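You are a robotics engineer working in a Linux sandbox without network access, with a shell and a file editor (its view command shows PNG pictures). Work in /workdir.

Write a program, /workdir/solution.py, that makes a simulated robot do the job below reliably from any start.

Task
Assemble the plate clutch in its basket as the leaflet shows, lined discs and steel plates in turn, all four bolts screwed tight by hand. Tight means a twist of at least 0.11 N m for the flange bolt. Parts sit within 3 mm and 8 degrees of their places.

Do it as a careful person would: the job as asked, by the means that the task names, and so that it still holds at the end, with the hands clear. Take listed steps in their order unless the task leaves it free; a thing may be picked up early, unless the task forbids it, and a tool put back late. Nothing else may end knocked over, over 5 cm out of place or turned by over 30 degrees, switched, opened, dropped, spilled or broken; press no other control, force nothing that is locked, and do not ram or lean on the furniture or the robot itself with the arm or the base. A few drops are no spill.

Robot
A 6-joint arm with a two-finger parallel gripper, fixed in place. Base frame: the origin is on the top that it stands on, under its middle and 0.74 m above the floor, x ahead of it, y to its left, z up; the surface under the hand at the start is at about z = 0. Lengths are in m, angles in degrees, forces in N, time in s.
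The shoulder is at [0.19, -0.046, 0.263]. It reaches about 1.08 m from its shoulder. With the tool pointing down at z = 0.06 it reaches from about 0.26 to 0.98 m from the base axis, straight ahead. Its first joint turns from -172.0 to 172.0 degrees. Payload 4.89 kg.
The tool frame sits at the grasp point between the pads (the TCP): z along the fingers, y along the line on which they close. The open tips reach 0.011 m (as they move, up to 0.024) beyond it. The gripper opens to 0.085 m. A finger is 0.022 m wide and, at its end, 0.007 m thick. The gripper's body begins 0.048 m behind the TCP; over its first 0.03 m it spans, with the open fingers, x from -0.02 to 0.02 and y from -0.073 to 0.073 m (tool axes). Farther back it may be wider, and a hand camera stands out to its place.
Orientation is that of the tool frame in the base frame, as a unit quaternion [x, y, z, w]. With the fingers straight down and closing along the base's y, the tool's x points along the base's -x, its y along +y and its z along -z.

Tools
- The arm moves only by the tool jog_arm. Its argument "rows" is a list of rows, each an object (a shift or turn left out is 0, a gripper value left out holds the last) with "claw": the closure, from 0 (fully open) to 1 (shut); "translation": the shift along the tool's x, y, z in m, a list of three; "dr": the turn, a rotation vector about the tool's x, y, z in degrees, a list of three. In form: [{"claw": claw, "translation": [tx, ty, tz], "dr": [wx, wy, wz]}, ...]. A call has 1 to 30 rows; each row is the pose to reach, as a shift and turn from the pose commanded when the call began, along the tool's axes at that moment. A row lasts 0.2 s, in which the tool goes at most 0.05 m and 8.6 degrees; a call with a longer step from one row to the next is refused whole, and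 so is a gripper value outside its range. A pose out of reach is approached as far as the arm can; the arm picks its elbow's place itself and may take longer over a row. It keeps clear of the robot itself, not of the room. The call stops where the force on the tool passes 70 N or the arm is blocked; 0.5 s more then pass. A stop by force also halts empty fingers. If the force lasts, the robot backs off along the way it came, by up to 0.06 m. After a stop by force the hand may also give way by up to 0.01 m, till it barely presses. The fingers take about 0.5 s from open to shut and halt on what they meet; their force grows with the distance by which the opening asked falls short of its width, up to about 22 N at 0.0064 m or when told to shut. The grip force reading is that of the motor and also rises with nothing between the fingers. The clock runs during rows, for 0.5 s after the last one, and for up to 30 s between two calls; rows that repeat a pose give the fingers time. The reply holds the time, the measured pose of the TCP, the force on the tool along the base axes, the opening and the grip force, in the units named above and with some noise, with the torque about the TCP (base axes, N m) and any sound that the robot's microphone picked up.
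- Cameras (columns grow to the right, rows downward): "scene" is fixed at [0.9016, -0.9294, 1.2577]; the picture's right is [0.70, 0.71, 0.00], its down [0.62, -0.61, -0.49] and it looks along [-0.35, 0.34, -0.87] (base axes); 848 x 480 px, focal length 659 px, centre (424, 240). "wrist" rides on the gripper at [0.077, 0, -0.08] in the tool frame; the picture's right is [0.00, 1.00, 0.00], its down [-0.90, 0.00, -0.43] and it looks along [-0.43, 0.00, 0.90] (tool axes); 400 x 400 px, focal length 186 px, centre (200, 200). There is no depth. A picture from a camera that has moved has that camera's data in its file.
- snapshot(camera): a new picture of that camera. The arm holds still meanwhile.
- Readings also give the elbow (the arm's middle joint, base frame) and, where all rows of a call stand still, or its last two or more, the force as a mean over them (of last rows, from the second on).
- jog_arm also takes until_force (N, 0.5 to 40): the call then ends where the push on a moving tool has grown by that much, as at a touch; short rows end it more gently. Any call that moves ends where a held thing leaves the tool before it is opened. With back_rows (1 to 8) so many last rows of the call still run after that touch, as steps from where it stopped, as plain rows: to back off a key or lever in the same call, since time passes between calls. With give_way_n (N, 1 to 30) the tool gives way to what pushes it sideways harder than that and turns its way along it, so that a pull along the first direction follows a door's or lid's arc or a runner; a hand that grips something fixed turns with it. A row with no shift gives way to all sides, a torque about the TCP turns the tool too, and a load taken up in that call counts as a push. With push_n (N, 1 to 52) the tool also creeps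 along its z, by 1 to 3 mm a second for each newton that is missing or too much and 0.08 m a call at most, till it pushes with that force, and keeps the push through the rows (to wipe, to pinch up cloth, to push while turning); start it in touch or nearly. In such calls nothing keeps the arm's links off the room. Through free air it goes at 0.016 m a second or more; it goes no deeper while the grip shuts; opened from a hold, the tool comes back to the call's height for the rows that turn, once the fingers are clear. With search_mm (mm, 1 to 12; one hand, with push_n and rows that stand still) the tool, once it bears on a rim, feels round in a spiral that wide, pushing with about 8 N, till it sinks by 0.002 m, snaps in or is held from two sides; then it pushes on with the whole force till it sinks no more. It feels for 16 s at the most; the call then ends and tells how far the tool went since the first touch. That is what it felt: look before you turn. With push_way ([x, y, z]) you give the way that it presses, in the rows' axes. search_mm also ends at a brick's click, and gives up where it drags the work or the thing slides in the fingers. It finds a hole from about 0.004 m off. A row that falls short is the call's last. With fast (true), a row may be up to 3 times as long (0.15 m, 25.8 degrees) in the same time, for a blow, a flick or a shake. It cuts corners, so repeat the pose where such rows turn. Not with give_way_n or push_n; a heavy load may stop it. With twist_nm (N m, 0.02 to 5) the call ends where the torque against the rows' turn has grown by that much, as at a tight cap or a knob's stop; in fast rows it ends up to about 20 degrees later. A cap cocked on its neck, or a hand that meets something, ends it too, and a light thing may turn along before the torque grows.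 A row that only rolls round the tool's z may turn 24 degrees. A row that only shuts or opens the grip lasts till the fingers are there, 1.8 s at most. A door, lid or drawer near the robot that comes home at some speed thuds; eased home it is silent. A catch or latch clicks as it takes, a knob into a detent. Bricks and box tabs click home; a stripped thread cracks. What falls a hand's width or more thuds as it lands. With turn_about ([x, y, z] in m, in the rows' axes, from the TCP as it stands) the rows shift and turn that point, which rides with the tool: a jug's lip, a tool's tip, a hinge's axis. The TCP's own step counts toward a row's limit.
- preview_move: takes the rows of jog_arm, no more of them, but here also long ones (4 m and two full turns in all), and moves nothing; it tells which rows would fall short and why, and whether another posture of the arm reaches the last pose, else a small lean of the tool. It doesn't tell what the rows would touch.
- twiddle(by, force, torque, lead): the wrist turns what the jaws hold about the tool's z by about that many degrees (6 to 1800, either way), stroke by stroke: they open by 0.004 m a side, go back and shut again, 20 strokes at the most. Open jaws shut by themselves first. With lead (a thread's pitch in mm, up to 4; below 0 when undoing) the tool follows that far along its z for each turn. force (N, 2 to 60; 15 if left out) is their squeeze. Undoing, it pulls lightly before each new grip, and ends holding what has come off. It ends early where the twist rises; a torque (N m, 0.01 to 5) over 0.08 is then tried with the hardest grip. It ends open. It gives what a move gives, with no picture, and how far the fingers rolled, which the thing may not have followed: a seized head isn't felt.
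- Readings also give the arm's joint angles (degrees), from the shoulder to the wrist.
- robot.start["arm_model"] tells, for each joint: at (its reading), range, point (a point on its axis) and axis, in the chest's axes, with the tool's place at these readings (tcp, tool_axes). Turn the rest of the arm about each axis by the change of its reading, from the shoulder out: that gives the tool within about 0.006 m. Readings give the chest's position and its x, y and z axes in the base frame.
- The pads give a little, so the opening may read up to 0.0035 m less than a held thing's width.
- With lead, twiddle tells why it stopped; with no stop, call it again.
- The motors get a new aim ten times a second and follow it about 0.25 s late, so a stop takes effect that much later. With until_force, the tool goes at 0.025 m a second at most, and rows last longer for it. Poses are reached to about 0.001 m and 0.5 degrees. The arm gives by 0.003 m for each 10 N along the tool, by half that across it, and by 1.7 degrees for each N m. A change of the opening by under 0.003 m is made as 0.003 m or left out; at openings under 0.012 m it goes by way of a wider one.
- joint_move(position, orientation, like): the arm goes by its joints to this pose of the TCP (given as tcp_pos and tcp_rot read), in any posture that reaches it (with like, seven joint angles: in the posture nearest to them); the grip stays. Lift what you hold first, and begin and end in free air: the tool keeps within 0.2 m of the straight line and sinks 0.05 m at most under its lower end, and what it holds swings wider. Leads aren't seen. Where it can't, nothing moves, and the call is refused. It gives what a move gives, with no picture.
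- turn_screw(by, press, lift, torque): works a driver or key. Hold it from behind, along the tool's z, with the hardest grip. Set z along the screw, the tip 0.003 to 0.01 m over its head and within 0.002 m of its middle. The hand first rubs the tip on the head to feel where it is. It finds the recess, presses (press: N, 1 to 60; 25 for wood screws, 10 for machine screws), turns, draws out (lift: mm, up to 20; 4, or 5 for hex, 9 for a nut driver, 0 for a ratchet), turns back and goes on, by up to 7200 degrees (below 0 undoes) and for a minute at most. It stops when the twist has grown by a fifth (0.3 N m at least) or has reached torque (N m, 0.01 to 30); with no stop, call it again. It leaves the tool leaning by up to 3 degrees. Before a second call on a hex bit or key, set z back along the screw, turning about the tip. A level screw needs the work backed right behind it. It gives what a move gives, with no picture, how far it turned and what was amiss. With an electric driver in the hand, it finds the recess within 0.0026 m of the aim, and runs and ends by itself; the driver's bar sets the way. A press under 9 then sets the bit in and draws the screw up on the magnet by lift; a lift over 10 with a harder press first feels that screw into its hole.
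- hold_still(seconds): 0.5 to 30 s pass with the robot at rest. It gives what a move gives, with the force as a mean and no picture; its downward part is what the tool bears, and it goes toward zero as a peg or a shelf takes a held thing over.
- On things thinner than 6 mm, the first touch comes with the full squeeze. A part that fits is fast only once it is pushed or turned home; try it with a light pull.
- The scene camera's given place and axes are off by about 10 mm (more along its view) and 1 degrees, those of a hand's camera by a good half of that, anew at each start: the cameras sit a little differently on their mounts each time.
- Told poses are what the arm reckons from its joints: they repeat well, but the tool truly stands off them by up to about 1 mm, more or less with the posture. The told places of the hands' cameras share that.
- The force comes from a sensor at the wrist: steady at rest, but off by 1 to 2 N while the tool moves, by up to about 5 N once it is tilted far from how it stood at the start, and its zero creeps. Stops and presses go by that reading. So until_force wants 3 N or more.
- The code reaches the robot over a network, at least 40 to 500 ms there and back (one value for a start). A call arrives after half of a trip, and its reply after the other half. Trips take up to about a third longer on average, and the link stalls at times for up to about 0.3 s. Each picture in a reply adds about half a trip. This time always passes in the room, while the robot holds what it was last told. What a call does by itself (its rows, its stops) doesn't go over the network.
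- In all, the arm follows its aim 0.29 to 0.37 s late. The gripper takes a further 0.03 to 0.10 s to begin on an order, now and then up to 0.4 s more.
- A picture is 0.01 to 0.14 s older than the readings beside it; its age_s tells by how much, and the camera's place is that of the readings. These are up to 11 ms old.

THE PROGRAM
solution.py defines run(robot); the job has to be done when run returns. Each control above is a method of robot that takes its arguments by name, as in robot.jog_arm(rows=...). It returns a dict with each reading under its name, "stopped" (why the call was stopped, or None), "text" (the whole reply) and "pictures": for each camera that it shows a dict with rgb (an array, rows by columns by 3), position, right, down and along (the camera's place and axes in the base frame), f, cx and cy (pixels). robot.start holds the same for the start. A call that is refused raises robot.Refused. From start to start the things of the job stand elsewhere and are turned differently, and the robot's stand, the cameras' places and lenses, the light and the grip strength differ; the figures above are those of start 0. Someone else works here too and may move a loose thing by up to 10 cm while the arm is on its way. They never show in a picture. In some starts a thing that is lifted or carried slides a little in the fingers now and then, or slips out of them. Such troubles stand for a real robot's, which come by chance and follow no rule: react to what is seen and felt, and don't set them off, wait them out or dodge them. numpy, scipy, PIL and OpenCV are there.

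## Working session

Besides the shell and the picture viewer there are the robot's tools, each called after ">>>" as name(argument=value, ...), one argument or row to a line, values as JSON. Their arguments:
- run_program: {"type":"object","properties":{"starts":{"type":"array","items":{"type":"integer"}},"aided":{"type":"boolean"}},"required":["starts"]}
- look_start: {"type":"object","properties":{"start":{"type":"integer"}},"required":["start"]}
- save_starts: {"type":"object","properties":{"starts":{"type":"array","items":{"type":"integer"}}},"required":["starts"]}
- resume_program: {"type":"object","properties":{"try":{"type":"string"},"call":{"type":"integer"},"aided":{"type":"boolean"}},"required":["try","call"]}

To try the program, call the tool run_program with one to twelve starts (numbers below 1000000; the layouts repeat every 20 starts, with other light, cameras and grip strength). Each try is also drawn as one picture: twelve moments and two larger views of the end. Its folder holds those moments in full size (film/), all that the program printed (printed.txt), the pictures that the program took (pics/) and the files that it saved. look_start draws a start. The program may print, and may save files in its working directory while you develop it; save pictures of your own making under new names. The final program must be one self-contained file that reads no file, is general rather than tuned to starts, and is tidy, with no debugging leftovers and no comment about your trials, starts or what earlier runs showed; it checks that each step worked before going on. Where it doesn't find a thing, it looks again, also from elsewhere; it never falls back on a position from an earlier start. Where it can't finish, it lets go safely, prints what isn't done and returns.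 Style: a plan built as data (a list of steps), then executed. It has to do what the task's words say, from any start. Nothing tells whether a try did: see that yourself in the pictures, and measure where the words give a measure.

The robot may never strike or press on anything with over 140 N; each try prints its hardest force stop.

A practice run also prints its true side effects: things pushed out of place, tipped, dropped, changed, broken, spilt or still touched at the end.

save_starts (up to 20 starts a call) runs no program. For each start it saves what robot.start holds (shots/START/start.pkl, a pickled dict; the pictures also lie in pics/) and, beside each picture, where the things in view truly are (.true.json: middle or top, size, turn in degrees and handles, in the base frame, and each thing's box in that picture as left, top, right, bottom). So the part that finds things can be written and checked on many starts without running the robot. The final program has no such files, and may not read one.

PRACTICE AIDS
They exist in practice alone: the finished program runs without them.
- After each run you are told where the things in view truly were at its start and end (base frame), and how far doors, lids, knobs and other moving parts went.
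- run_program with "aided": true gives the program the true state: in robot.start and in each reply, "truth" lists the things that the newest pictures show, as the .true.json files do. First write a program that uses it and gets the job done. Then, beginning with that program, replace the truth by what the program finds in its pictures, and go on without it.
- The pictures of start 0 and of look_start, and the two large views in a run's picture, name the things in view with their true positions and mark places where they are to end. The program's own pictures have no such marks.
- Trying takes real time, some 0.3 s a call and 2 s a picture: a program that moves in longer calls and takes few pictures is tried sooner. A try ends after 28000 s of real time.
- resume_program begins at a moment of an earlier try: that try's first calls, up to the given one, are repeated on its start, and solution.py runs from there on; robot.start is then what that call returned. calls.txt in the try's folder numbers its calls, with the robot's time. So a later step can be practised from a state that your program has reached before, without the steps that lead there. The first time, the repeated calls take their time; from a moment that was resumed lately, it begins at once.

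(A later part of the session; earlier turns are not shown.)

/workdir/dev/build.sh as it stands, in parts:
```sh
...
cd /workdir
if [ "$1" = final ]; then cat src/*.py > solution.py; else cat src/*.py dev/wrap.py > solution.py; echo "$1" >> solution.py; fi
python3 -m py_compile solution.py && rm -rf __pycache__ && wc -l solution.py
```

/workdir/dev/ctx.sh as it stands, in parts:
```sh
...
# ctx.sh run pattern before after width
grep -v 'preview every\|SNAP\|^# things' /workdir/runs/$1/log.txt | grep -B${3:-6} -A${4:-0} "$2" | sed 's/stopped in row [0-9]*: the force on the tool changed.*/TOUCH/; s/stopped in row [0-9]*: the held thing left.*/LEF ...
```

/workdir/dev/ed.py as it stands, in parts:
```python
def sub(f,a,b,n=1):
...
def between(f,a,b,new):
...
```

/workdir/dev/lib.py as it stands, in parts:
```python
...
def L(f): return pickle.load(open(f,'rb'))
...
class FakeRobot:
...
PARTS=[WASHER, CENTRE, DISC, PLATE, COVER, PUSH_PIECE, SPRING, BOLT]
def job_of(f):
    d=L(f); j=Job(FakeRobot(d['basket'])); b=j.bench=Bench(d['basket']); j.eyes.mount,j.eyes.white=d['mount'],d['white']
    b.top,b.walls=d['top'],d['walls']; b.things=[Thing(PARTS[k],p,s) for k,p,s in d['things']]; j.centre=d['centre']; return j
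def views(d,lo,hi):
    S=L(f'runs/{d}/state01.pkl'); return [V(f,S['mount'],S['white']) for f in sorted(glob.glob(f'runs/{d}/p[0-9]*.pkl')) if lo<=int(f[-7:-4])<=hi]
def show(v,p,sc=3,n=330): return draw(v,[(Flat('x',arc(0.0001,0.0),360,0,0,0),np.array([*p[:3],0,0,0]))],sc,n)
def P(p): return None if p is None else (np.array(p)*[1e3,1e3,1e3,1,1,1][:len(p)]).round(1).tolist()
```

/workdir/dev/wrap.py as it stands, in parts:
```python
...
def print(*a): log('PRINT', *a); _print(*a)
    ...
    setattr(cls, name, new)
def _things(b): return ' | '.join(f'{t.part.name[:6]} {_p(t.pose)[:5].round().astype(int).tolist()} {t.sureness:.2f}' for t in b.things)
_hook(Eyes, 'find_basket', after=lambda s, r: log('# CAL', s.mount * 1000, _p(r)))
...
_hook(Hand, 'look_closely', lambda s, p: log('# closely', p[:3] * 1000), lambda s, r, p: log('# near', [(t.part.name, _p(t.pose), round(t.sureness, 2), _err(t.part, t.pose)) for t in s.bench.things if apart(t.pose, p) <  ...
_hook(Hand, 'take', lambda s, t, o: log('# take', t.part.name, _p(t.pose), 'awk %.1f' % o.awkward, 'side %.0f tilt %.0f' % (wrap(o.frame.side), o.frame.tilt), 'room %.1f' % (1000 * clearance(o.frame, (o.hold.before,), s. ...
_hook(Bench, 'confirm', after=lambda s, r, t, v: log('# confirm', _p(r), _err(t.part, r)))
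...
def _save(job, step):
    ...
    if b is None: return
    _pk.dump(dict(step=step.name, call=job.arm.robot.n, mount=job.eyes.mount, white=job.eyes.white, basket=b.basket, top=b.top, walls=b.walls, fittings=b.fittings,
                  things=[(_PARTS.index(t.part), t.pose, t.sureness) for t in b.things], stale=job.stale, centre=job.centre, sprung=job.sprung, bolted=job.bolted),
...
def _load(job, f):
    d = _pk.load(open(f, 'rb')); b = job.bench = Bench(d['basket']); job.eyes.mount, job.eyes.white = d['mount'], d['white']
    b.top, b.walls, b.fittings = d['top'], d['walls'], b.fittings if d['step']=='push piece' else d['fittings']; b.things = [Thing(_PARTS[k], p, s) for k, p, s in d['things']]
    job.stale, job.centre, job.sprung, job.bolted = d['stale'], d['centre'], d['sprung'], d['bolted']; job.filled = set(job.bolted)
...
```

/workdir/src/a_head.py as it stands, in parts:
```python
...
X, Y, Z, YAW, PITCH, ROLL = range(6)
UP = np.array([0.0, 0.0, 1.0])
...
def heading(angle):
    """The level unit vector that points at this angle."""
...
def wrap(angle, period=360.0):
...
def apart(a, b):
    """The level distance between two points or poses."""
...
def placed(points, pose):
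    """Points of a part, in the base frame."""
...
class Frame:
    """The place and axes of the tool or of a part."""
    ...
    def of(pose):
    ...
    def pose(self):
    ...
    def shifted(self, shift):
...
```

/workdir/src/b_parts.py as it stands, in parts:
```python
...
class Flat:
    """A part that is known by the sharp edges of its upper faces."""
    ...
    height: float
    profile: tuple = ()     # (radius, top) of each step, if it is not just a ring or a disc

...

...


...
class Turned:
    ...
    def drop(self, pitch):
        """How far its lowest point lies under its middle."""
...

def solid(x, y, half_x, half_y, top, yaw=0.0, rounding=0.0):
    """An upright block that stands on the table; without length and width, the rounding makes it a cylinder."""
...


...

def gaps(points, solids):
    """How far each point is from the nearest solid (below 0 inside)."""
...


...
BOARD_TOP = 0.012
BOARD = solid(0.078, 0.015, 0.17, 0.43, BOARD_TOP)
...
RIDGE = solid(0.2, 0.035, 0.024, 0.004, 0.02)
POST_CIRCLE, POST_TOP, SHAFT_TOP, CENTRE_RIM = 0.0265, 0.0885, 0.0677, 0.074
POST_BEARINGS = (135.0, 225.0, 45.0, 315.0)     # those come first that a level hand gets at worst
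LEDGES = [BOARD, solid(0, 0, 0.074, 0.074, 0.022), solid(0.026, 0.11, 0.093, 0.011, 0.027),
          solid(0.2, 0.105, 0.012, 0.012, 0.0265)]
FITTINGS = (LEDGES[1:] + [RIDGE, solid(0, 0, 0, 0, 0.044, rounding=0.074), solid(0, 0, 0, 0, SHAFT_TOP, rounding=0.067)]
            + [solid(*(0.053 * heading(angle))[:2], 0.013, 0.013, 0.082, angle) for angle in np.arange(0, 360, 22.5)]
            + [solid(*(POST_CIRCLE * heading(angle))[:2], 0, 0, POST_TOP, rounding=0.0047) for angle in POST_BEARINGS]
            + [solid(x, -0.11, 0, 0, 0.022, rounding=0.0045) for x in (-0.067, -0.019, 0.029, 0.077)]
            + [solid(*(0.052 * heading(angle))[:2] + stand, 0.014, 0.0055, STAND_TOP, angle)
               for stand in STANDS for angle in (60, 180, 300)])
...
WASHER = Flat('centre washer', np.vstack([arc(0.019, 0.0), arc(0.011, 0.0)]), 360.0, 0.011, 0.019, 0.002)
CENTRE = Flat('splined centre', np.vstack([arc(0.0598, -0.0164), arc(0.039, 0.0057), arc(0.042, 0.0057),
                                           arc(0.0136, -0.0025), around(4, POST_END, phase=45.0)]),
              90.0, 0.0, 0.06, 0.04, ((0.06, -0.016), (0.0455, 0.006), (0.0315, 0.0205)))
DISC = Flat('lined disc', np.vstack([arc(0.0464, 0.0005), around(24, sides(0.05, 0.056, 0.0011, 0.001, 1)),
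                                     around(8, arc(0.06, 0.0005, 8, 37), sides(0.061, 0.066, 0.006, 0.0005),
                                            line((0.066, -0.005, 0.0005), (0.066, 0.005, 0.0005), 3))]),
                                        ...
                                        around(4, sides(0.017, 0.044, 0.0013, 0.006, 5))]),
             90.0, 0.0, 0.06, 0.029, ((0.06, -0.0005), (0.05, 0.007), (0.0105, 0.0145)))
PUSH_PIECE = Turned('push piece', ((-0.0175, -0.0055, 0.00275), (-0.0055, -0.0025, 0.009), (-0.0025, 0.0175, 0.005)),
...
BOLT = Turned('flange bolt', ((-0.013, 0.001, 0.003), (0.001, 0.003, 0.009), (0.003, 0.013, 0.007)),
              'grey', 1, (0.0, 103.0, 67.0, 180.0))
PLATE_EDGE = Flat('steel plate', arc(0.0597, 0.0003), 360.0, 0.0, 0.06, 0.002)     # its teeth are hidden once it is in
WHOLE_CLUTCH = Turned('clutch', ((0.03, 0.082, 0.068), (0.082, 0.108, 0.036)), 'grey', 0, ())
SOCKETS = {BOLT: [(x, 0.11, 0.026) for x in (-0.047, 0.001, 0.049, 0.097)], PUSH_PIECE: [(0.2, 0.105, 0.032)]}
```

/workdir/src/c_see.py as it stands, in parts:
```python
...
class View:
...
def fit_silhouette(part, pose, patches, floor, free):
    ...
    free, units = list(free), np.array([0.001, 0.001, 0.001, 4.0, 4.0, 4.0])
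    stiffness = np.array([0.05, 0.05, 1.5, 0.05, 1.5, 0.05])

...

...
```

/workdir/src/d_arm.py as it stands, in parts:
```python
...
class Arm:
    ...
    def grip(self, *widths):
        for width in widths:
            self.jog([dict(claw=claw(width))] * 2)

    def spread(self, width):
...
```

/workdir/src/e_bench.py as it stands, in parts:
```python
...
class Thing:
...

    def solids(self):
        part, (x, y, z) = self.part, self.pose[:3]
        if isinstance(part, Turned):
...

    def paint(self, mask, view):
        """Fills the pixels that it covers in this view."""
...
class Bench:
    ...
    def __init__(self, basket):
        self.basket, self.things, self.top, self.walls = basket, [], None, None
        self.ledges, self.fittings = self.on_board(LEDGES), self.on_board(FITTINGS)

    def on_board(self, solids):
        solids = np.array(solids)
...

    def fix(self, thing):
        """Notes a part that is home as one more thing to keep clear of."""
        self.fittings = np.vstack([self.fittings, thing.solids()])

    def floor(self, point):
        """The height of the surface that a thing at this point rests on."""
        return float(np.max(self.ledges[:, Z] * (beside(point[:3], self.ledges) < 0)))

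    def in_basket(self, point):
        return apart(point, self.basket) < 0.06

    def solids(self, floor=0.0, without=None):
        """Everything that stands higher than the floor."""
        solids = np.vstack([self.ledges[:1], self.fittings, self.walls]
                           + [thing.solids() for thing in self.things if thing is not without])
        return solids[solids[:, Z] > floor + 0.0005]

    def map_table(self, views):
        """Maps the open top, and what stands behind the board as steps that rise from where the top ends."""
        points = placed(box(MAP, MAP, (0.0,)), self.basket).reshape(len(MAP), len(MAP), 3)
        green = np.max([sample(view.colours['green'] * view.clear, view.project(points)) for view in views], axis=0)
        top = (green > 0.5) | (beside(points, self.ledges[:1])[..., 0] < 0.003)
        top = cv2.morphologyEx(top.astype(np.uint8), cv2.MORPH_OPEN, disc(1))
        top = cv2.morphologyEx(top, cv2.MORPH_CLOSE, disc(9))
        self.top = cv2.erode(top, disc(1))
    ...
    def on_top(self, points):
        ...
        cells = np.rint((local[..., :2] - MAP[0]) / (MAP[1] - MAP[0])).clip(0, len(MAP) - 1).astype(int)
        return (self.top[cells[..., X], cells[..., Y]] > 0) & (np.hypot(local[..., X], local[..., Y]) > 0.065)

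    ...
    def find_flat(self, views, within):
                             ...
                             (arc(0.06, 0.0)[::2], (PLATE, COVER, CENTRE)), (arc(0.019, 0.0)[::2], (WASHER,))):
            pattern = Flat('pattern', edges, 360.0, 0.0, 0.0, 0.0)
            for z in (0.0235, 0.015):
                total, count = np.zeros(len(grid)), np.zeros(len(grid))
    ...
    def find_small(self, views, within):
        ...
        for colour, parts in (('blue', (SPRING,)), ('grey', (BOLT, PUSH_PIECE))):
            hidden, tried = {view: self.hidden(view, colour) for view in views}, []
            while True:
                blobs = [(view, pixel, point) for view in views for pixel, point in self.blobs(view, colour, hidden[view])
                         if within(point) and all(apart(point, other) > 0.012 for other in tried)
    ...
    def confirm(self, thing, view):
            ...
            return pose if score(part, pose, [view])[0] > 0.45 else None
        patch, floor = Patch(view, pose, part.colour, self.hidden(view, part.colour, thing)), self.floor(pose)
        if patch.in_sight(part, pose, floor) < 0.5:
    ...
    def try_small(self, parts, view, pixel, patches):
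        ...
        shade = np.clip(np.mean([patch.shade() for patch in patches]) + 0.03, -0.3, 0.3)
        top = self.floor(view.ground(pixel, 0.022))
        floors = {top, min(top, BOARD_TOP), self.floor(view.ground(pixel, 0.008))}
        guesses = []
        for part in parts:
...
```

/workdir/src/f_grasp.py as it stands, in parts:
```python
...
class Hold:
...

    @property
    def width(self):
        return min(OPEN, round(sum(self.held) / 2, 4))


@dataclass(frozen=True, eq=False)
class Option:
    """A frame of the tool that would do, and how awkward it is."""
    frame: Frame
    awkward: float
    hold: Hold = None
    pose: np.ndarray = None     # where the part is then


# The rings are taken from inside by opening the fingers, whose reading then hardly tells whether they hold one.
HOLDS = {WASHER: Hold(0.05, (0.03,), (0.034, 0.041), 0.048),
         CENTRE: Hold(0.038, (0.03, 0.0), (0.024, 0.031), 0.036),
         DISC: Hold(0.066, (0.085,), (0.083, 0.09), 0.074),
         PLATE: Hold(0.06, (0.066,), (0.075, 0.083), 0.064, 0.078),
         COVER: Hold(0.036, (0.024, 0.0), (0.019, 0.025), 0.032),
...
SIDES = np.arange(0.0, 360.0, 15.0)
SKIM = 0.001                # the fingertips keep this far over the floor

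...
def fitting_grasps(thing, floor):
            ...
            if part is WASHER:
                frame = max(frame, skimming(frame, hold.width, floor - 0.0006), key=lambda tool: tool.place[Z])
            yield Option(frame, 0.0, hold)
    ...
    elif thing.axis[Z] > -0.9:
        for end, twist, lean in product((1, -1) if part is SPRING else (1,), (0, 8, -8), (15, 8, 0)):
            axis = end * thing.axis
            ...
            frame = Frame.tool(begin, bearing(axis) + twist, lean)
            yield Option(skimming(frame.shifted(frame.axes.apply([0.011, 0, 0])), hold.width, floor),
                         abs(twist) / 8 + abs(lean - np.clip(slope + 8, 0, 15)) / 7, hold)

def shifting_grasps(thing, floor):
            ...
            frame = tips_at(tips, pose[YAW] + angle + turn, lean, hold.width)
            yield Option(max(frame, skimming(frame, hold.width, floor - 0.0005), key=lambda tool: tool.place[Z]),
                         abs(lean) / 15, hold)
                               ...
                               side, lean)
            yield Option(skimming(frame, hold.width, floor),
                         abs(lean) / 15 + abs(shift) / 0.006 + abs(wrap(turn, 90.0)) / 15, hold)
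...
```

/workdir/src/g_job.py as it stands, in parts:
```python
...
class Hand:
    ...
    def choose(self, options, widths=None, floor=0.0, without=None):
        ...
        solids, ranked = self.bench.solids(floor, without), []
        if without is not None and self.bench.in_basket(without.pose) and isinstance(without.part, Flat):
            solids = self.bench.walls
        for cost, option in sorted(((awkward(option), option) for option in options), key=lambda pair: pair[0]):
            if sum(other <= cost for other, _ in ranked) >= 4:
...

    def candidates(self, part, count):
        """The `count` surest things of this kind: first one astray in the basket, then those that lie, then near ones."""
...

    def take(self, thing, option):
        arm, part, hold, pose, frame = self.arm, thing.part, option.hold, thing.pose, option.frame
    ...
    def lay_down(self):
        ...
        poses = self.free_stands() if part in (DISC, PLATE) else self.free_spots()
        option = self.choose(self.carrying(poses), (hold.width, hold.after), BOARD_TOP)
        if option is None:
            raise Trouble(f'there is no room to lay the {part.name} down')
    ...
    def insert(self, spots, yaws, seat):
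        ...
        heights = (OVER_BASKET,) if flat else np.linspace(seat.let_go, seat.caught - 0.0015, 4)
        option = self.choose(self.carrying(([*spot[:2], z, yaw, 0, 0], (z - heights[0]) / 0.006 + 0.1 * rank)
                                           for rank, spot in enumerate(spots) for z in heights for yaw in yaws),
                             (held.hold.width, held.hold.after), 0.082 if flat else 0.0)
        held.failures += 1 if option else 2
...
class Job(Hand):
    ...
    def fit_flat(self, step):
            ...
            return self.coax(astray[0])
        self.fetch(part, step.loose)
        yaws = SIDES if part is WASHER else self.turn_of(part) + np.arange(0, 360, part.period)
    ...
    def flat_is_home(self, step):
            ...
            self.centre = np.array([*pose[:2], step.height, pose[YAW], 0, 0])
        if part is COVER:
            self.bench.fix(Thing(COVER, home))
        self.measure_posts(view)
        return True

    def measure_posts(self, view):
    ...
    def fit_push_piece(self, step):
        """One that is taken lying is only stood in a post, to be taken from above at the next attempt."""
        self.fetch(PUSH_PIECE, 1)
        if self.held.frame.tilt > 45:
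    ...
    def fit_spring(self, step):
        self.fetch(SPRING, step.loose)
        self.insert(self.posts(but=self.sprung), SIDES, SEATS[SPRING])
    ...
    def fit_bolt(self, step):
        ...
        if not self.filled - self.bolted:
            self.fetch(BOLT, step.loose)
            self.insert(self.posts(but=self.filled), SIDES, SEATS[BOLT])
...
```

```bash
cd /workdir && for s in 129 136; do grep -v 'preview every\|SNAP' runs/031_start$s/log.txt | awk '/^# insert flange bolt \[ *-1[0-9]/{p=1} p{print} /# inserted|PRINT/{p=0}' | sed 's/stopped in row [0-9]*: the force on the tool changed.*/TOUCH/; s/  */ /g; s/ Tz [-0-9.]*//; s/ F \[[^]]*\]//' | cut -c1-120; done; grep -h '^# take flange' runs/031_start136/log.txt | sed 's/  */ /g'; grep -h '^# tight' runs/031_start1*/log.txt | sort | uniq -c
```

```text
# insert flange bolt [-16.1 -0. 19.9 0. 89.4 0. ]
382 t558 30 [ 288.3 -450.8 165.2] s120 l90 j0 w0.0 g26 stopped in row 30: the held thing left the tool; the commanded po
PRINT flange bolt 1: the part slipped out of the fingers
# insert flange bolt [-16.2 -0. 16.5 0. 79.1 0. ]
421 t623 24 [ 331.1 -443.7 135. ] s150 l79 j6 w14.9 g30
# small held [ 314.4 -434.1 122.3 -29.9 0. 0.2] err [ 120.4 -164.1 112.3] yaw 144.1 tilt 102
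423 t624 1 [ 331.8 -442.9 134.8] s150 l79 j6 w14.9 g30
424 t625 4 until=3.0 [ 331.7 -442.8 116.9] s150 l79 j7 w14.9 g30
425 t627 9 until=3.5 [ 332.2 -443.2 112.9] s150 l79 j6 w14.9 g30 TOUCH
426 t628 1 [ 331.9 -443.5 115.9] s150 l79 j6 w14.9 g29
427 t631 7 until=5.0 [ 332.4 -443.7 107.6] s150 l79 j7 w14.9 g29 TOUCH
428 t632 2 [ 331.5 -442.9 107.5] s150 l79 j7 w21.2 g0
429 t633 2 [ 331.4 -443.1 145.3] s150 l79 j7 w21.2 g0
# inserted
# insert flange bolt [-15.8 -0. 21.4 180. 89.8 180. ]
703 t1179 30 [ 338.2 -402.3 165.5] s165 l65 j-19 w13.6 g23
704 t1181 7 [ 338.1 -401.6 137.5] s165 l90 j-0 w13.6 g22
# small held [ 317.4 -396.3 121.6 -14.5 -0. -0. ] err [ 0.4 -0.3 -0.4] yaw 70.5 tilt 8
706 t1182 1 [ 336.3 -401.5 137.5] s165 l90 j-0 w13.6 g22
707 t1184 4 until=3.0 [ 336.5 -401.5 120.5] s165 l90 j-0 w13.6 g23
708 t1186 9 until=3.5 [ 337. -401.6 110.4] s165 l90 j-0 w13.2 g22
709 t1188 2 [ 336.1 -400.9 109.4] s165 l90 j-0 w21.2 g0
710 t1189 2 [ 336.8 -401.5 144.9] s165 l90 j-0 w21.2 g0
# inserted
# insert flange bolt [-16.2 -0. 24.4 180. 82.3 180. ]
343 t538 30 [ 342.7 -363. 140.7] s135 l82 j-2 w13.2 g31
344 t540 2 [ 342.6 -363. 140.5] s135 l83 j-2 w13.2 g32
# small held [ 327.1 -347.2 121.3 -45.2 0.3 0.3] err [0.1 0.8 0.3] yaw -16.2 tilt 8
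346 t541 4 until=3.0 [ 342.7 -363. 124.3] s135 l83 j-2 w13.2 g31
347 t543 9 until=3.5 [ 342.7 -362.8 120.2] s135 l83 j-2 w13.2 g32 TOUCH
348 t544 1 [ 342.9 -362.8 122.3] s135 l82 j-2 w13.2 g31
349 t546 7 until=5.0 [ 342.8 -362.8 120.1] s135 l82 j-2 w13.2 g31 TOUCH
350 t547 1 [ 343.6 -363.4 122.3] s135 l82 j-2 w13.2 g31
351 t548 7 until=5.0 [ 343.7 -363.4 120.1] s135 l82 j-2 w13.2 g31 TOUCH
352 t549 1 [ 343.2 -361.8 122. ] s135 l82 j-2 w13.2 g31
353 t551 7 until=5.0 [ 343.1 -361.8 120.2] s135 l82 j-2 w13.2 g31 TOUCH
354 t552 1 [ 342.6 -362.6 121.9] s135 l82 j-2 w13.2 g31
355 t554 7 until=5.0 [ 342.8 -362.7 120.1] s135 l82 j-2 w13.2 g31 TOUCH
356 t555 1 [ 341.3 -363.2 122.1] s135 l82 j-2 w13.2 g31
357 t556 7 until=5.0 [ 341.4 -363.2 120.4] s135 l82 j-2 w13.2 g31 TOUCH
358 t557 1 [ 342.5 -363.7 121.7] s135 l82 j-2 w13.2 g31
359 t559 7 until=5.0 [ 342.3 -363.6 120.4] s135 l82 j-2 w13.2 g31 TOUCH
360 t560 1 [ 343.4 -364.1 122. ] s135 l82 j-2 w13.2 g32
361 t561 7 until=5.0 [ 343.4 -364. 120.3] s135 l82 j-2 w13.2 g32 TOUCH
362 t562 1 [ 344.6 -363.3 122.2] s135 l82 j-2 w13.2 g31
363 t564 7 until=5.0 [ 344.6 -363.4 120.3] s135 l82 j-2 w13.2 g32 TOUCH
364 t565 1 [ 345.1 -362.5 122.1] s135 l82 j-2 w13.2 g31
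365 t566 7 until=5.0 [ 345. -362.3 120.3] s135 l82 j-2 w13.2 g32 TOUCH
366 t567 1 [ 343.8 -361.9 122.3] s135 l82 j-2 w13.2 g31
367 t569 7 until=5.0 [ 343.9 -361.8 120. ] s135 l82 j-2 w13.2 g31 TOUCH
368 t570 1 [ 343. -361.5 121.9] s135 l82 j-2 w13.2 g31
369 t572 7 until=5.0 [ 343.2 -362.1 115.1] s135 l82 j-2 w13.2 g31 TOUCH
370 t573 2 [ 342.2 -361.4 115.2] s135 l82 j-2 w20.8 g0
371 t575 2 [ 342.1 -361.5 145.3] s135 l82 j-2 w20.8 g0
# inserted
# insert flange bolt [-17.6 -0. 18.6 180. 69.1 180. ]
608 t1065 19 [ 371.5 -393.8 144.7] s135 l69 j-5 w12.9 g39
# small held [ 363.6 -386. 121.6 -44.8 -0. -0.2] err [ 37.6 -39. 33.6] yaw 10.2 tilt 0
610 t1067 4 until=3.0 [ 370.5 -393.5 127.4] s135 l69 j-6 w12.9 g39
611 t1069 9 until=3.5 [ 370.5 -393.3 125.3] s134 l69 j-6 w12.9 g38 TOUCH
612 t1070 1 [ 370.6 -393.2 126. ] s135 l69 j-6 w12.9 g39
613 t1071 7 until=5.0 [ 370.6 -393.4 125.2] s135 l69 j-6 w12.9 g39 TOUCH
614 t1072 1 [ 371.5 -393.8 126. ] s135 l69 j-6 w12.9 g39
615 t1074 7 until=5.0 [ 372.2 -392.9 123.8] s135 l69 j-6 w12.9 g39 TOUCH
616 t1074 1 [ 370.8 -392.6 126.1] s135 l69 j-6 w12.9 g39
617 t1076 7 until=5.0 [ 371.6 -392.3 124. ] s135 l69 j-6 w12.9 g40 TOUCH
618 t1077 1 [ 370. -393.3 126.2] s135 l69 j-6 w12.9 g39
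619 t1078 7 until=5.0 [ 370.1 -393.2 125.3] s135 l69 j-6 w12.9 g39 TOUCH
620 t1080 1 [ 370.2 -393. 126.1] s135 l69 j-6 w12.9 g39
621 t1081 7 until=5.0 [ 370. -394.1 125.1] s135 l69 j-6 w12.9 g39 TOUCH
622 t1082 1 [ 370.1 -393.8 126.2] s135 l69 j-6 w12.9 g39
623 t1083 7 until=5.0 [ 370. -393.9 125.3] s135 l69 j-6 w12.9 g38 TOUCH
624 t1084 1 [ 371. -394.3 125.9] s135 l69 j-6 w12.9 g39
625 t1086 7 until=5.0 [ 370.9 -394.6 125.1] s135 l69 j-6 w12.9 g38 TOUCH
626 t1087 1 [ 372.5 -393.2 126.3] s135 l69 j-6 w12.9 g39
627 t1089 7 until=5.0 [ 371.7 -392.3 118.8] s135 l69 j-6 w12.9 g39 TOUCH
628 t1090 2 [ 372.5 -393.4 118.8] s135 l69 j-6 w21.5 g0
629 t1091 2 [ 372.4 -393.6 145. ] s135 l69 j-6 w21.5 g0
# inserted
# take flange bolt [ 495. -306.1 21.1 19.8 97.2 0. ] awk 0.0 side 20 tilt 15 room 8.0
# take flange bolt [ 347.2 -254.4 26. 0. 0. 0. ] awk 0.0 side 0 tilt 0 room 3.3
# take flange bolt [ 395. -255. 26. 0. 0. 0.] awk 0.0 side 0 tilt 0 room 8.9
# take flange bolt [ 229.6 -196.2 13. 0. 180. 0. ] awk 2.0 side 0 tilt 15 room 6.4
# take flange bolt [ 229.1 -196. 13. 0. 180. 0. ] awk 2.0 side 0 tilt 15 room 6.0
# take flange bolt [ 410.9 -189.7 18.9 150.5 69. 0. ] awk 0.0 side 151 tilt 0 room 3.9
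     20 # tight True
```

```bash
cd /workdir && python3 - <<'EOF'
exec(open('dev/ed.py').read())
# ---- parts and solids
sub('b_parts.py',"    profile: tuple = ()     # (radius, top) of each step, if it is not just a ring or a disc","    profile: tuple = ()     # (inner radius, outer radius, top) of each step, if it is not just a ring")
between('b_parts.py',"def solid(x, y,","def gaps(",'''def solid(x, y, half_x, half_y, top, yaw=0.0):
    """An upright block that stands on the table."""
    return np.array([x, y, top, yaw, half_x, half_y, 0.0, -1.0])


def cylinder(place, radius, top, bore=0.0):
    """An upright solid that is round, and hollow if it has a bore."""
    return np.array([place[X], place[Y], top, 0.0, 0.0, 0.0, radius, bore or -1.0])


def beside(points, solids):
    """How far each point lies beside each solid, in plan (below 0 inside)."""
    x, y, _, yaw, half_x, half_y, radius, bore = np.transpose(solids)
    dx, dy = points[..., X, None] - x, points[..., Y, None] - y
    cos, sin = np.cos(np.radians(yaw)), np.sin(np.radians(yaw))
    u, v = abs(dx * cos + dy * sin) - half_x, abs(dy * cos - dx * sin) - half_y
    outside = np.hypot(np.maximum(u, 0), np.maximum(v, 0)) + np.minimum(np.maximum(u, v), 0) - radius
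    return np.maximum(outside, bore - np.hypot(dx, dy))


''')
between('b_parts.py',"LEDGES = [","            + [solid(*(0.052",'''LEDGES = [BOARD, solid(0, 0, 0.074, 0.074, 0.022), solid(0.026, 0.11, 0.093, 0.011, 0.027),
          solid(0.2, 0.105, 0.012, 0.012, 0.0265), cylinder((0, 0), 0.067, 0.0455), cylinder((0, 0), 0.0105, SHAFT_TOP),
          cylinder((0, 0), 0.067, 0.081, 0.0625)]
FITTINGS = (LEDGES[1:] + [RIDGE, cylinder((0, 0), 0.074, 0.044)]
            + [cylinder((x, -0.11), 0.0045, 0.022) for x in (-0.067, -0.019, 0.029, 0.077)]
''')
sub('b_parts.py',"((0.06, -0.016), (0.0455, 0.006), (0.0315, 0.0205))","((0, 0.06, -0.016), (0.039, 0.0455, 0.006), (0, 0.0136, -0.0025))")
sub('b_parts.py',"((0.06, -0.0005), (0.05, 0.007), (0.0105, 0.0145))","((0, 0.06, -0.001), (0, 0.05, 0.006), (0, 0.0105, 0.0145))")
sub('b_parts.py',"POST_CIRCLE, POST_TOP, SHAFT_TOP, CENTRE_RIM = 0.0265, 0.0885, 0.0677, 0.074","POST_CIRCLE, SHAFT_TOP, CENTRE_RIM = 0.0265, 0.0677, 0.074")
sub('b_parts.py',"(0.0, 103.0, 67.0, 180.0))","(0.0, 106.0, 67.0, 180.0))")
sub('b_parts.py',"SOCKETS = {","KIT = {WASHER: 1, CENTRE: 1, DISC: 4, PLATE: 3, PUSH_PIECE: 1, COVER: 1, SPRING: 4, BOLT: 4}\nSOCKETS = {")
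sub('c_see.py',"stiffness = np.array([0.05, 0.05, 1.5, 0.05, 1.5, 0.05])","stiffness = np.array([0.05, 0.05, 1.5, 0.05, 4.0, 0.05])")
between('e_bench.py',"    def solids(self):\n        part,","    def paint(",'''    @property
    def lowest(self):
        flat = isinstance(self.part, Flat)
        return self.pose[Z] - (self.part.height / 2 if flat else self.part.drop(self.pose[PITCH]))

    def solids(self):
        part, slope = self.part, np.hypot(*self.axis[:2])

        def step(point, radius, bore=0.0):
            middle = placed(point, self.pose)
            return cylinder(middle, radius, middle[Z] + radius * slope, bore)

        if isinstance(part, Turned):
            return [step(along * UP, radius) for *ends, radius in part.steps for along in np.linspace(*ends, 3)]
        posts = [step(POST_CIRCLE * heading(angle) + 0.0205 * UP, 0.0047) for angle in POST_BEARINGS if part is CENTRE]
        return posts + [step(top * UP, outer, inner)
                        for inner, outer, top in part.profile or ((part.bore, part.radius, part.height / 2),)]

''')
sub('e_bench.py',"""        self.ledges, self.fittings = self.on_board(LEDGES), self.on_board(FITTINGS)
""","""        self.ledges, self.fittings = self.on_board(LEDGES), self.on_board(FITTINGS)
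        self.loose = dict(KIT)
""")
between('e_bench.py',"    def fix(self, thing):","    def solids(self, floor",'''    def fix(self, thing):
        """Notes a part that is home as one more thing to keep clear of."""
        self.fittings = np.vstack([self.fittings, thing.solids()])
        if isinstance(thing.part, Flat):
            self.ledges = np.vstack([self.ledges, thing.solids()])
        self.loose[thing.part] -= 1
        self.things = [other for other in self.things if self.loose[other.part]]

    def floor(self, point):
        """The height of the surface at this point."""
        return float(np.max(self.ledges[:, Z] * (beside(point[:3], self.ledges) < 0)))

    def floors(self, point):
        """The heights of the surfaces that a thing at about this point may rest on."""
        return {self.floor(point[:3] + radius * heading(angle)) for radius in (0.0, 0.007) for angle in range(0, 360, 45)}

    def under(self, thing):
        """The height of the surface that bears the thing."""
        return max(self.floor(thing.pose), min(self.floors(thing.pose), key=lambda floor: abs(floor - thing.lowest)))

    def in_basket(self, point):
        return apart(point, self.basket) < 0.068

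''')
sub('e_bench.py',"np.hypot(local[..., X], local[..., Y]) > 0.065)","np.hypot(local[..., X], local[..., Y]) > 0.068)")
sub('e_bench.py',"""            pattern = Flat('pattern', edges, 360.0, 0.0, 0.0, 0.0)
            for z in (0.0235, 0.015):""","""            pattern, parts = Flat('pattern', edges, 360.0, 0.0, 0.0, 0.0), [part for part in parts if self.loose[part]]
            for z in (0.0235, 0.015) if parts else ():""")
sub('e_bench.py',"""            hidden, tried = {view: self.hidden(view, colour) for view in views}, []
            while True:""","""            hidden, tried = {view: self.hidden(view, colour) for view in views}, []
            parts = [part for part in parts if self.loose[part]]
            while parts:""")
sub('e_bench.py',"self.hidden(view, part.colour, thing)), self.floor(pose)","self.hidden(view, part.colour, thing)), self.under(thing)")
sub('e_bench.py',"""        top = self.floor(view.ground(pixel, 0.022))
        floors = {top, min(top, BOARD_TOP), self.floor(view.ground(pixel, 0.008))}
""","""        floors = self.floors(view.ground(pixel, 0.022)) | self.floors(view.ground(pixel, 0.008))
        floors.add(min(*floors, BOARD_TOP))
""")
# ---- grasps
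sub('f_grasp.py',"SKIM = 0.001 ","SKIM = 0.0005")
sub('f_grasp.py',"(0, 8, -8), (15, 8, 0)):","(0, 8, -8), (8, 0)):")
sub('f_grasp.py',"""            yield Option(skimming(frame.shifted(frame.axes.apply([0.011, 0, 0])), hold.width, floor),
                         abs(twist) / 8 + abs(lean - np.clip(slope + 8, 0, 15)) / 7, hold)""","""            if slope - lean < 13:
                yield Option(skimming(frame.shifted(frame.axes.apply([0.011, 0, 0])), hold.width, floor),
                             abs(twist) / 8 + abs(lean - np.clip(slope + 8, 0, 8)) / 8, hold)""")
sub('f_grasp.py',"skimming(frame, hold.width, floor - 0.0006)","skimming(frame, hold.width, floor)")
sub('f_grasp.py',"skimming(frame, hold.width, floor - 0.0005)","skimming(frame, hold.width, floor)")
sub('d_arm.py',"""        for width in widths:
            self.jog([dict(claw=claw(width))] * 2)
""","""        \"\"\"Moves the fingers to these openings in turn. A part that they only nudge on the way has not slipped.\"\"\"
        for width in widths:
            try:
                self.jog([dict(claw=claw(width))] * 2)
            except Slip:
                self.jog([dict(claw=claw(width))] * 2)
""")
# ---- job
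sub('g_job.py',"""        if without is not None and self.bench.in_basket(without.pose) and isinstance(without.part, Flat):
            solids = self.bench.walls
""","")
between('g_job.py',"    def candidates(self, part, count):","    def take(self",'''    def candidates(self, part):
        """The surest things of this kind: first one astray in the basket, then those that lie, then near ones."""
        bench = self.bench
        things = sorted((thing for thing in bench.things if thing.part is part), key=lambda thing: -thing.sureness)
        return sorted(things[:bench.loose[part]],
                      key=lambda thing: (not bench.in_basket(thing.pose), thing.upright, apart(thing.pose, bench.basket)))

    def fetch(self, part):
        """Takes a loose part of this kind so that it can go straight to its place, shifting it first if need be."""
        bench = self.bench
        if self.held and self.held.failures > 1:
            self.lay_down()
        for _ in range(4):
            if self.held:
                return
            if self.stale or not self.candidates(part):
                self.survey()
            for thing in self.candidates(part)[:1]:
                if isinstance(part, Turned) and not (thing.upright or bench.in_basket(thing.pose)):
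                    self.look_closely(thing.pose)
            things = self.candidates(part)
            for grasps, thing in product((fitting_grasps, shifting_grasps), things):
                option = self.choose(grasps(thing, bench.under(thing)), floor=bench.under(thing), without=thing)
                if option:
                    self.take(thing, option)
                    if grasps is shifting_grasps:
                        self.lay_down()
                    break
            else:
                self.stale = True
                raise Trouble(f'no {part.name} is within reach' if things else f'no {part.name} is to be seen')
        if not self.held:
            raise Trouble(f'the {part.name} cannot be laid where it is easy to take')

''')
sub('g_job.py',"self.fetch(part, step.loose)","self.fetch(part)")
sub('g_job.py',"self.fetch(PUSH_PIECE, 1)","self.fetch(PUSH_PIECE)")
sub('g_job.py',"self.fetch(SPRING, step.loose)","self.fetch(SPRING)")
sub('g_job.py',"self.fetch(BOLT, step.loose)","self.fetch(BOLT)")
sub('g_job.py',"""        if part is COVER:
            self.bench.fix(Thing(COVER, home))
        self.measure_posts(view)
""","""        self.measure_posts(view)
        self.bench.fix(Thing(part, self.centre if part is CENTRE else home))
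""")
between('g_job.py',"        option = self.choose(self.carrying(([*spot[:2], z, yaw, 0, 0]","                             (held.hold.width, held.hold.after), 0.082",'''        leans = (0, -4, -8) if held.frame.tilt > 45 else (0,)       # a level hand may need its wrist a little higher
        poses = (((Frame.of([*spot[:2], z - part.height / 2, yaw, lean, 0]) * Frame(part.height / 2 * UP, Rot.identity())).pose,
                  (z - heights[0]) / 0.006 + 0.1 * rank - lean / 4)
                 for (rank, spot), z, yaw, lean in product(enumerate(spots), heights, yaws, leans))
        option = self.choose(self.carrying(poses),
''')
sub('g_job.py',"""self.carrying(poses),
                             (held.hold.width""","""self.carrying(poses), (held.hold.width""")
sub('dev/wrap.py',"s.bench.solids(s.bench.floor(t.pose), t)","s.bench.solids(s.bench.under(t), t)")
sub('dev/wrap.py',"walls=b.walls, fittings=b.fittings,","walls=b.walls, fittings=b.fittings, ledges=b.ledges, loose=[b.loose[p] for p in _PARTS],")
sub('dev/wrap.py',"b.fittings if d['step']=='push piece' else d['fittings'];","d['fittings']; b.ledges = d['ledges']; b.loose = dict(zip(_PARTS, d['loose']));")
sub('dev/wrap.py',"f'{t.part.name[:6]} ","f'{t.part.name[-6:]} ")
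sub('dev/lib.py',"b.top,b.walls=d['top'],d['walls'];","b.top,b.walls=d['top'],np.array([np.append(w,-1.0)[:8] for w in d['walls']]);")
sub('dev/lib.py',"j.centre=d['centre']; return j","j.centre=d['centre']\n    if 'ledges' in d: b.ledges,b.fittings,b.loose=d['ledges'],d['fittings'],dict(zip(PARTS,d['loose']))\n    return j")
EOF
cat > dev/t7.py <<'EOF'
from lib import *
import time
class Stop(Exception): pass
def ins(j,spots,yaws,seat):
    got=[]; old=j.choose
    def ch(*a,**k): got.append(old(*a,**k)); raise Stop
    j.choose=ch
    try: j.insert(spots,yaws,seat)
    except Stop: pass
    del j.choose; p=got[0]
    return p,' -> '+(f'p{near(j,p.pose):.0f} z{p.pose[Z]*1000:.0f} s{wrap(p.frame.side):.0f} l{np.degrees(np.arccos(-p.frame.axes.apply(UP)[Z])):.0f}/{p.pose[PITCH]:.0f} r{1000*clearance(p.frame,(j.held.hold.after,),j.bench.solids(),0):.1f}' if p else 'NONE')
def near(j,pose): return min(POST_BEARINGS,key=lambda a:apart(j.post(a),pose))
def fetch(j,part):
    b=j.bench
    for g,t in product((fitting_grasps,shifting_grasps),j.candidates(part)):
        fl=b.under(t); o=j.choose(g(t,fl),floor=fl,without=t)
        if o: break
    else: return None,f'{part.name} NONE'
    room=clearance(o.frame,(o.hold.before,o.hold.width),b.solids(fl,t),fl)*1000
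    b.things.remove(t); j.held=Held(part,in_hand(part,t.pose,o.frame),o.hold,o.frame)
    return g is fitting_grasps,f'{part.name[-5:]}{"" if isinstance(part,Flat) or t.upright else " lying%.0f"%t.pose[PITCH]}{" SHIFT" if g is shifting_grasps else ""} s{wrap(o.frame.side):.0f} l{o.frame.tilt:.0f} r{room:.0f}'
if __name__=='__main__':
 for d in sys.argv[1:]:
    S=L(f'runs/{d}/state01.pkl'); n=L(f'runs/{d}/state02.pkl')['call']; vs=views(d,S['call']+1,n)[:8]
    j=Job(FakeRobot(S['basket'])); b=j.bench=Bench(S['basket']); b.map_table(vs); b.refresh(vs); j.centre=b.basket+[0,0,0.068,0,0,0]
    out=[str(len(b.things)),str([P(t.pose[:3]) for t in b.things if t.part is SPRING and abs(t.pose[Z]-0.027)>0.001])]
    for st in PLAN[1:]:
        ok,s=fetch(j,st.part); part=st.part; at=b.basket+[0,0,st.height,0,0,0]
        if ok:
            if isinstance(part,Flat): p,r=ins(j,[b.basket],SIDES if part is WASHER else j.turn_of(part)+np.arange(0,360,part.period),SEATS[part])
            elif part is PUSH_PIECE: p,r=ins(j,[b.basket],SIDES,SEATS[part])
            else:
                done=j.sprung if part is SPRING else j.bolted
                p,r=ins(j,j.posts(done),SIDES,SEATS[part])
                if p: a=near(j,p.pose); done.add(a); at=np.array([*j.post(a)[:2],st.height,0,0,0])
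            s+=r
        b.fix(Thing(part,at))
        if 'NONE' in s or 'lying' in s or part is PUSH_PIECE: out.append(s)
    print(d[-3:],*out,sep=' | ')
EOF
python3 dev/t7.py 031_start{124,127,129,133} 026_start{103,110} > /tmp/a.txt 2>&1 & python3 dev/t7.py 031_start{125,136,137} 026_start{100,101} 023_start108 > /tmp/b.txt 2>&1; wait; cat /tmp/a.txt /tmp/b.txt
```

```text
/workdir/dev/t7.py:11: RuntimeWarning: invalid value encountered in arccos
  return p,' -> '+(f'p{near(j,p.pose):.0f} z{p.pose[Z]*1000:.0f} s{wrap(p.frame.side):.0f} l{np.degrees(np.arccos(-p.frame.axes.apply(UP)[Z])):.0f}/{p.pose[PITCH]:.0f} r{1000*clearance(p.frame,(j.held.hold.after,),j.bench.solids(),0):.1f}' if p else 'NONE')
124 | 19 | [] | piece s0 l0 r4 -> p135 z72 s0 l0/-0 r3.0
127 | 19 | [[250.6, -520.4, 15.0]] | piece s0 l0 r10 -> p135 z72 s0 l0/-0 r3.0
129 | 19 | [] | piece s0 l0 r10 -> p135 z72 s0 l0/-0 r3.1 |  bolt lying105 s4 l8 r10 -> p225 z94 s120 l97/-0 r3.7 |  bolt lying106 SHIFT s-64 l0 r4
133 | 19 | [] | piece s0 l0 r10 -> p135 z72 s0 l0/-0 r3.0 |  bolt lying105 s-7 l8 r10 -> p225 z94 s120 l97/-0 r3.7
103 | 20 | [] | piece s0 l0 r10 -> p135 z72 s0 l0/-0 r2.9 |  bolt lying105 s26 l8 r10 -> p225 z94 s120 l97/-0 r3.3 |  bolt lying67 s44 l0 r2 -> p135 z94 s120 l67/-0 r3.7
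110 | 19 | [[564.9, -397.4, 7.5]] | piece s0 l0 r10 -> p135 z72 s0 l0/-0 r3.1 | pring lying90 s2 l8 r10 -> p315 z89 s120 l82/-0 r2.7 |  bolt lying106 SHIFT s80 l0 r1 |  bolt lying106 SHIFT s-28 l0 r7
/workdir/dev/t7.py:11: RuntimeWarning: invalid value encountered in arccos
  return p,' -> '+(f'p{near(j,p.pose):.0f} z{p.pose[Z]*1000:.0f} s{wrap(p.frame.side):.0f} l{np.degrees(np.arccos(-p.frame.axes.apply(UP)[Z])):.0f}/{p.pose[PITCH]:.0f} r{1000*clearance(p.frame,(j.held.hold.after,),j.bench.solids(),0):.1f}' if p else 'NONE')
125 | 19 | [] | piece s0 l0 r10 -> p135 z72 s0 l0/-0 r3.0
136 | 19 | [] | piece s75 l0 r3 -> p135 z72 s0 l0/-0 r2.9 |  bolt lying106 s18 l8 r8 -> p225 z95 s120 l98/-0 r3.8 |  bolt lying180 SHIFT s0 l15 r7
137 | 19 | [] | piece s0 l0 r10 -> p315 z72 s0 l0/-0 r2.9
100 | 19 | [] | piece s0 l0 r10 -> p135 z72 s0 l0/-0 r2.9 |  bolt lying105 s-97 l8 r5 -> p225 z94 s120 l97/-0 r3.4
101 | 19 | [] | piece s0 l0 r10 -> p135 z72 s0 l0/-0 r3.0 |  bolt lying106 s-5 l8 r2 -> p315 z94 s120 l98/-0 r4.9 |  bolt lying106 SHIFT s-11 l0 r10
108 | 19 | [] | piece s0 l0 r10 -> p135 z72 s0 l0/-0 r3.1 |  bolt lying106 s74 l8 r10 -> p225 z94 s120 l98/-0 r3.2 |  bolt lying106 SHIFT s-89 l0 r3 |  bolt lying106 SHIFT s2 l0 r8
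```

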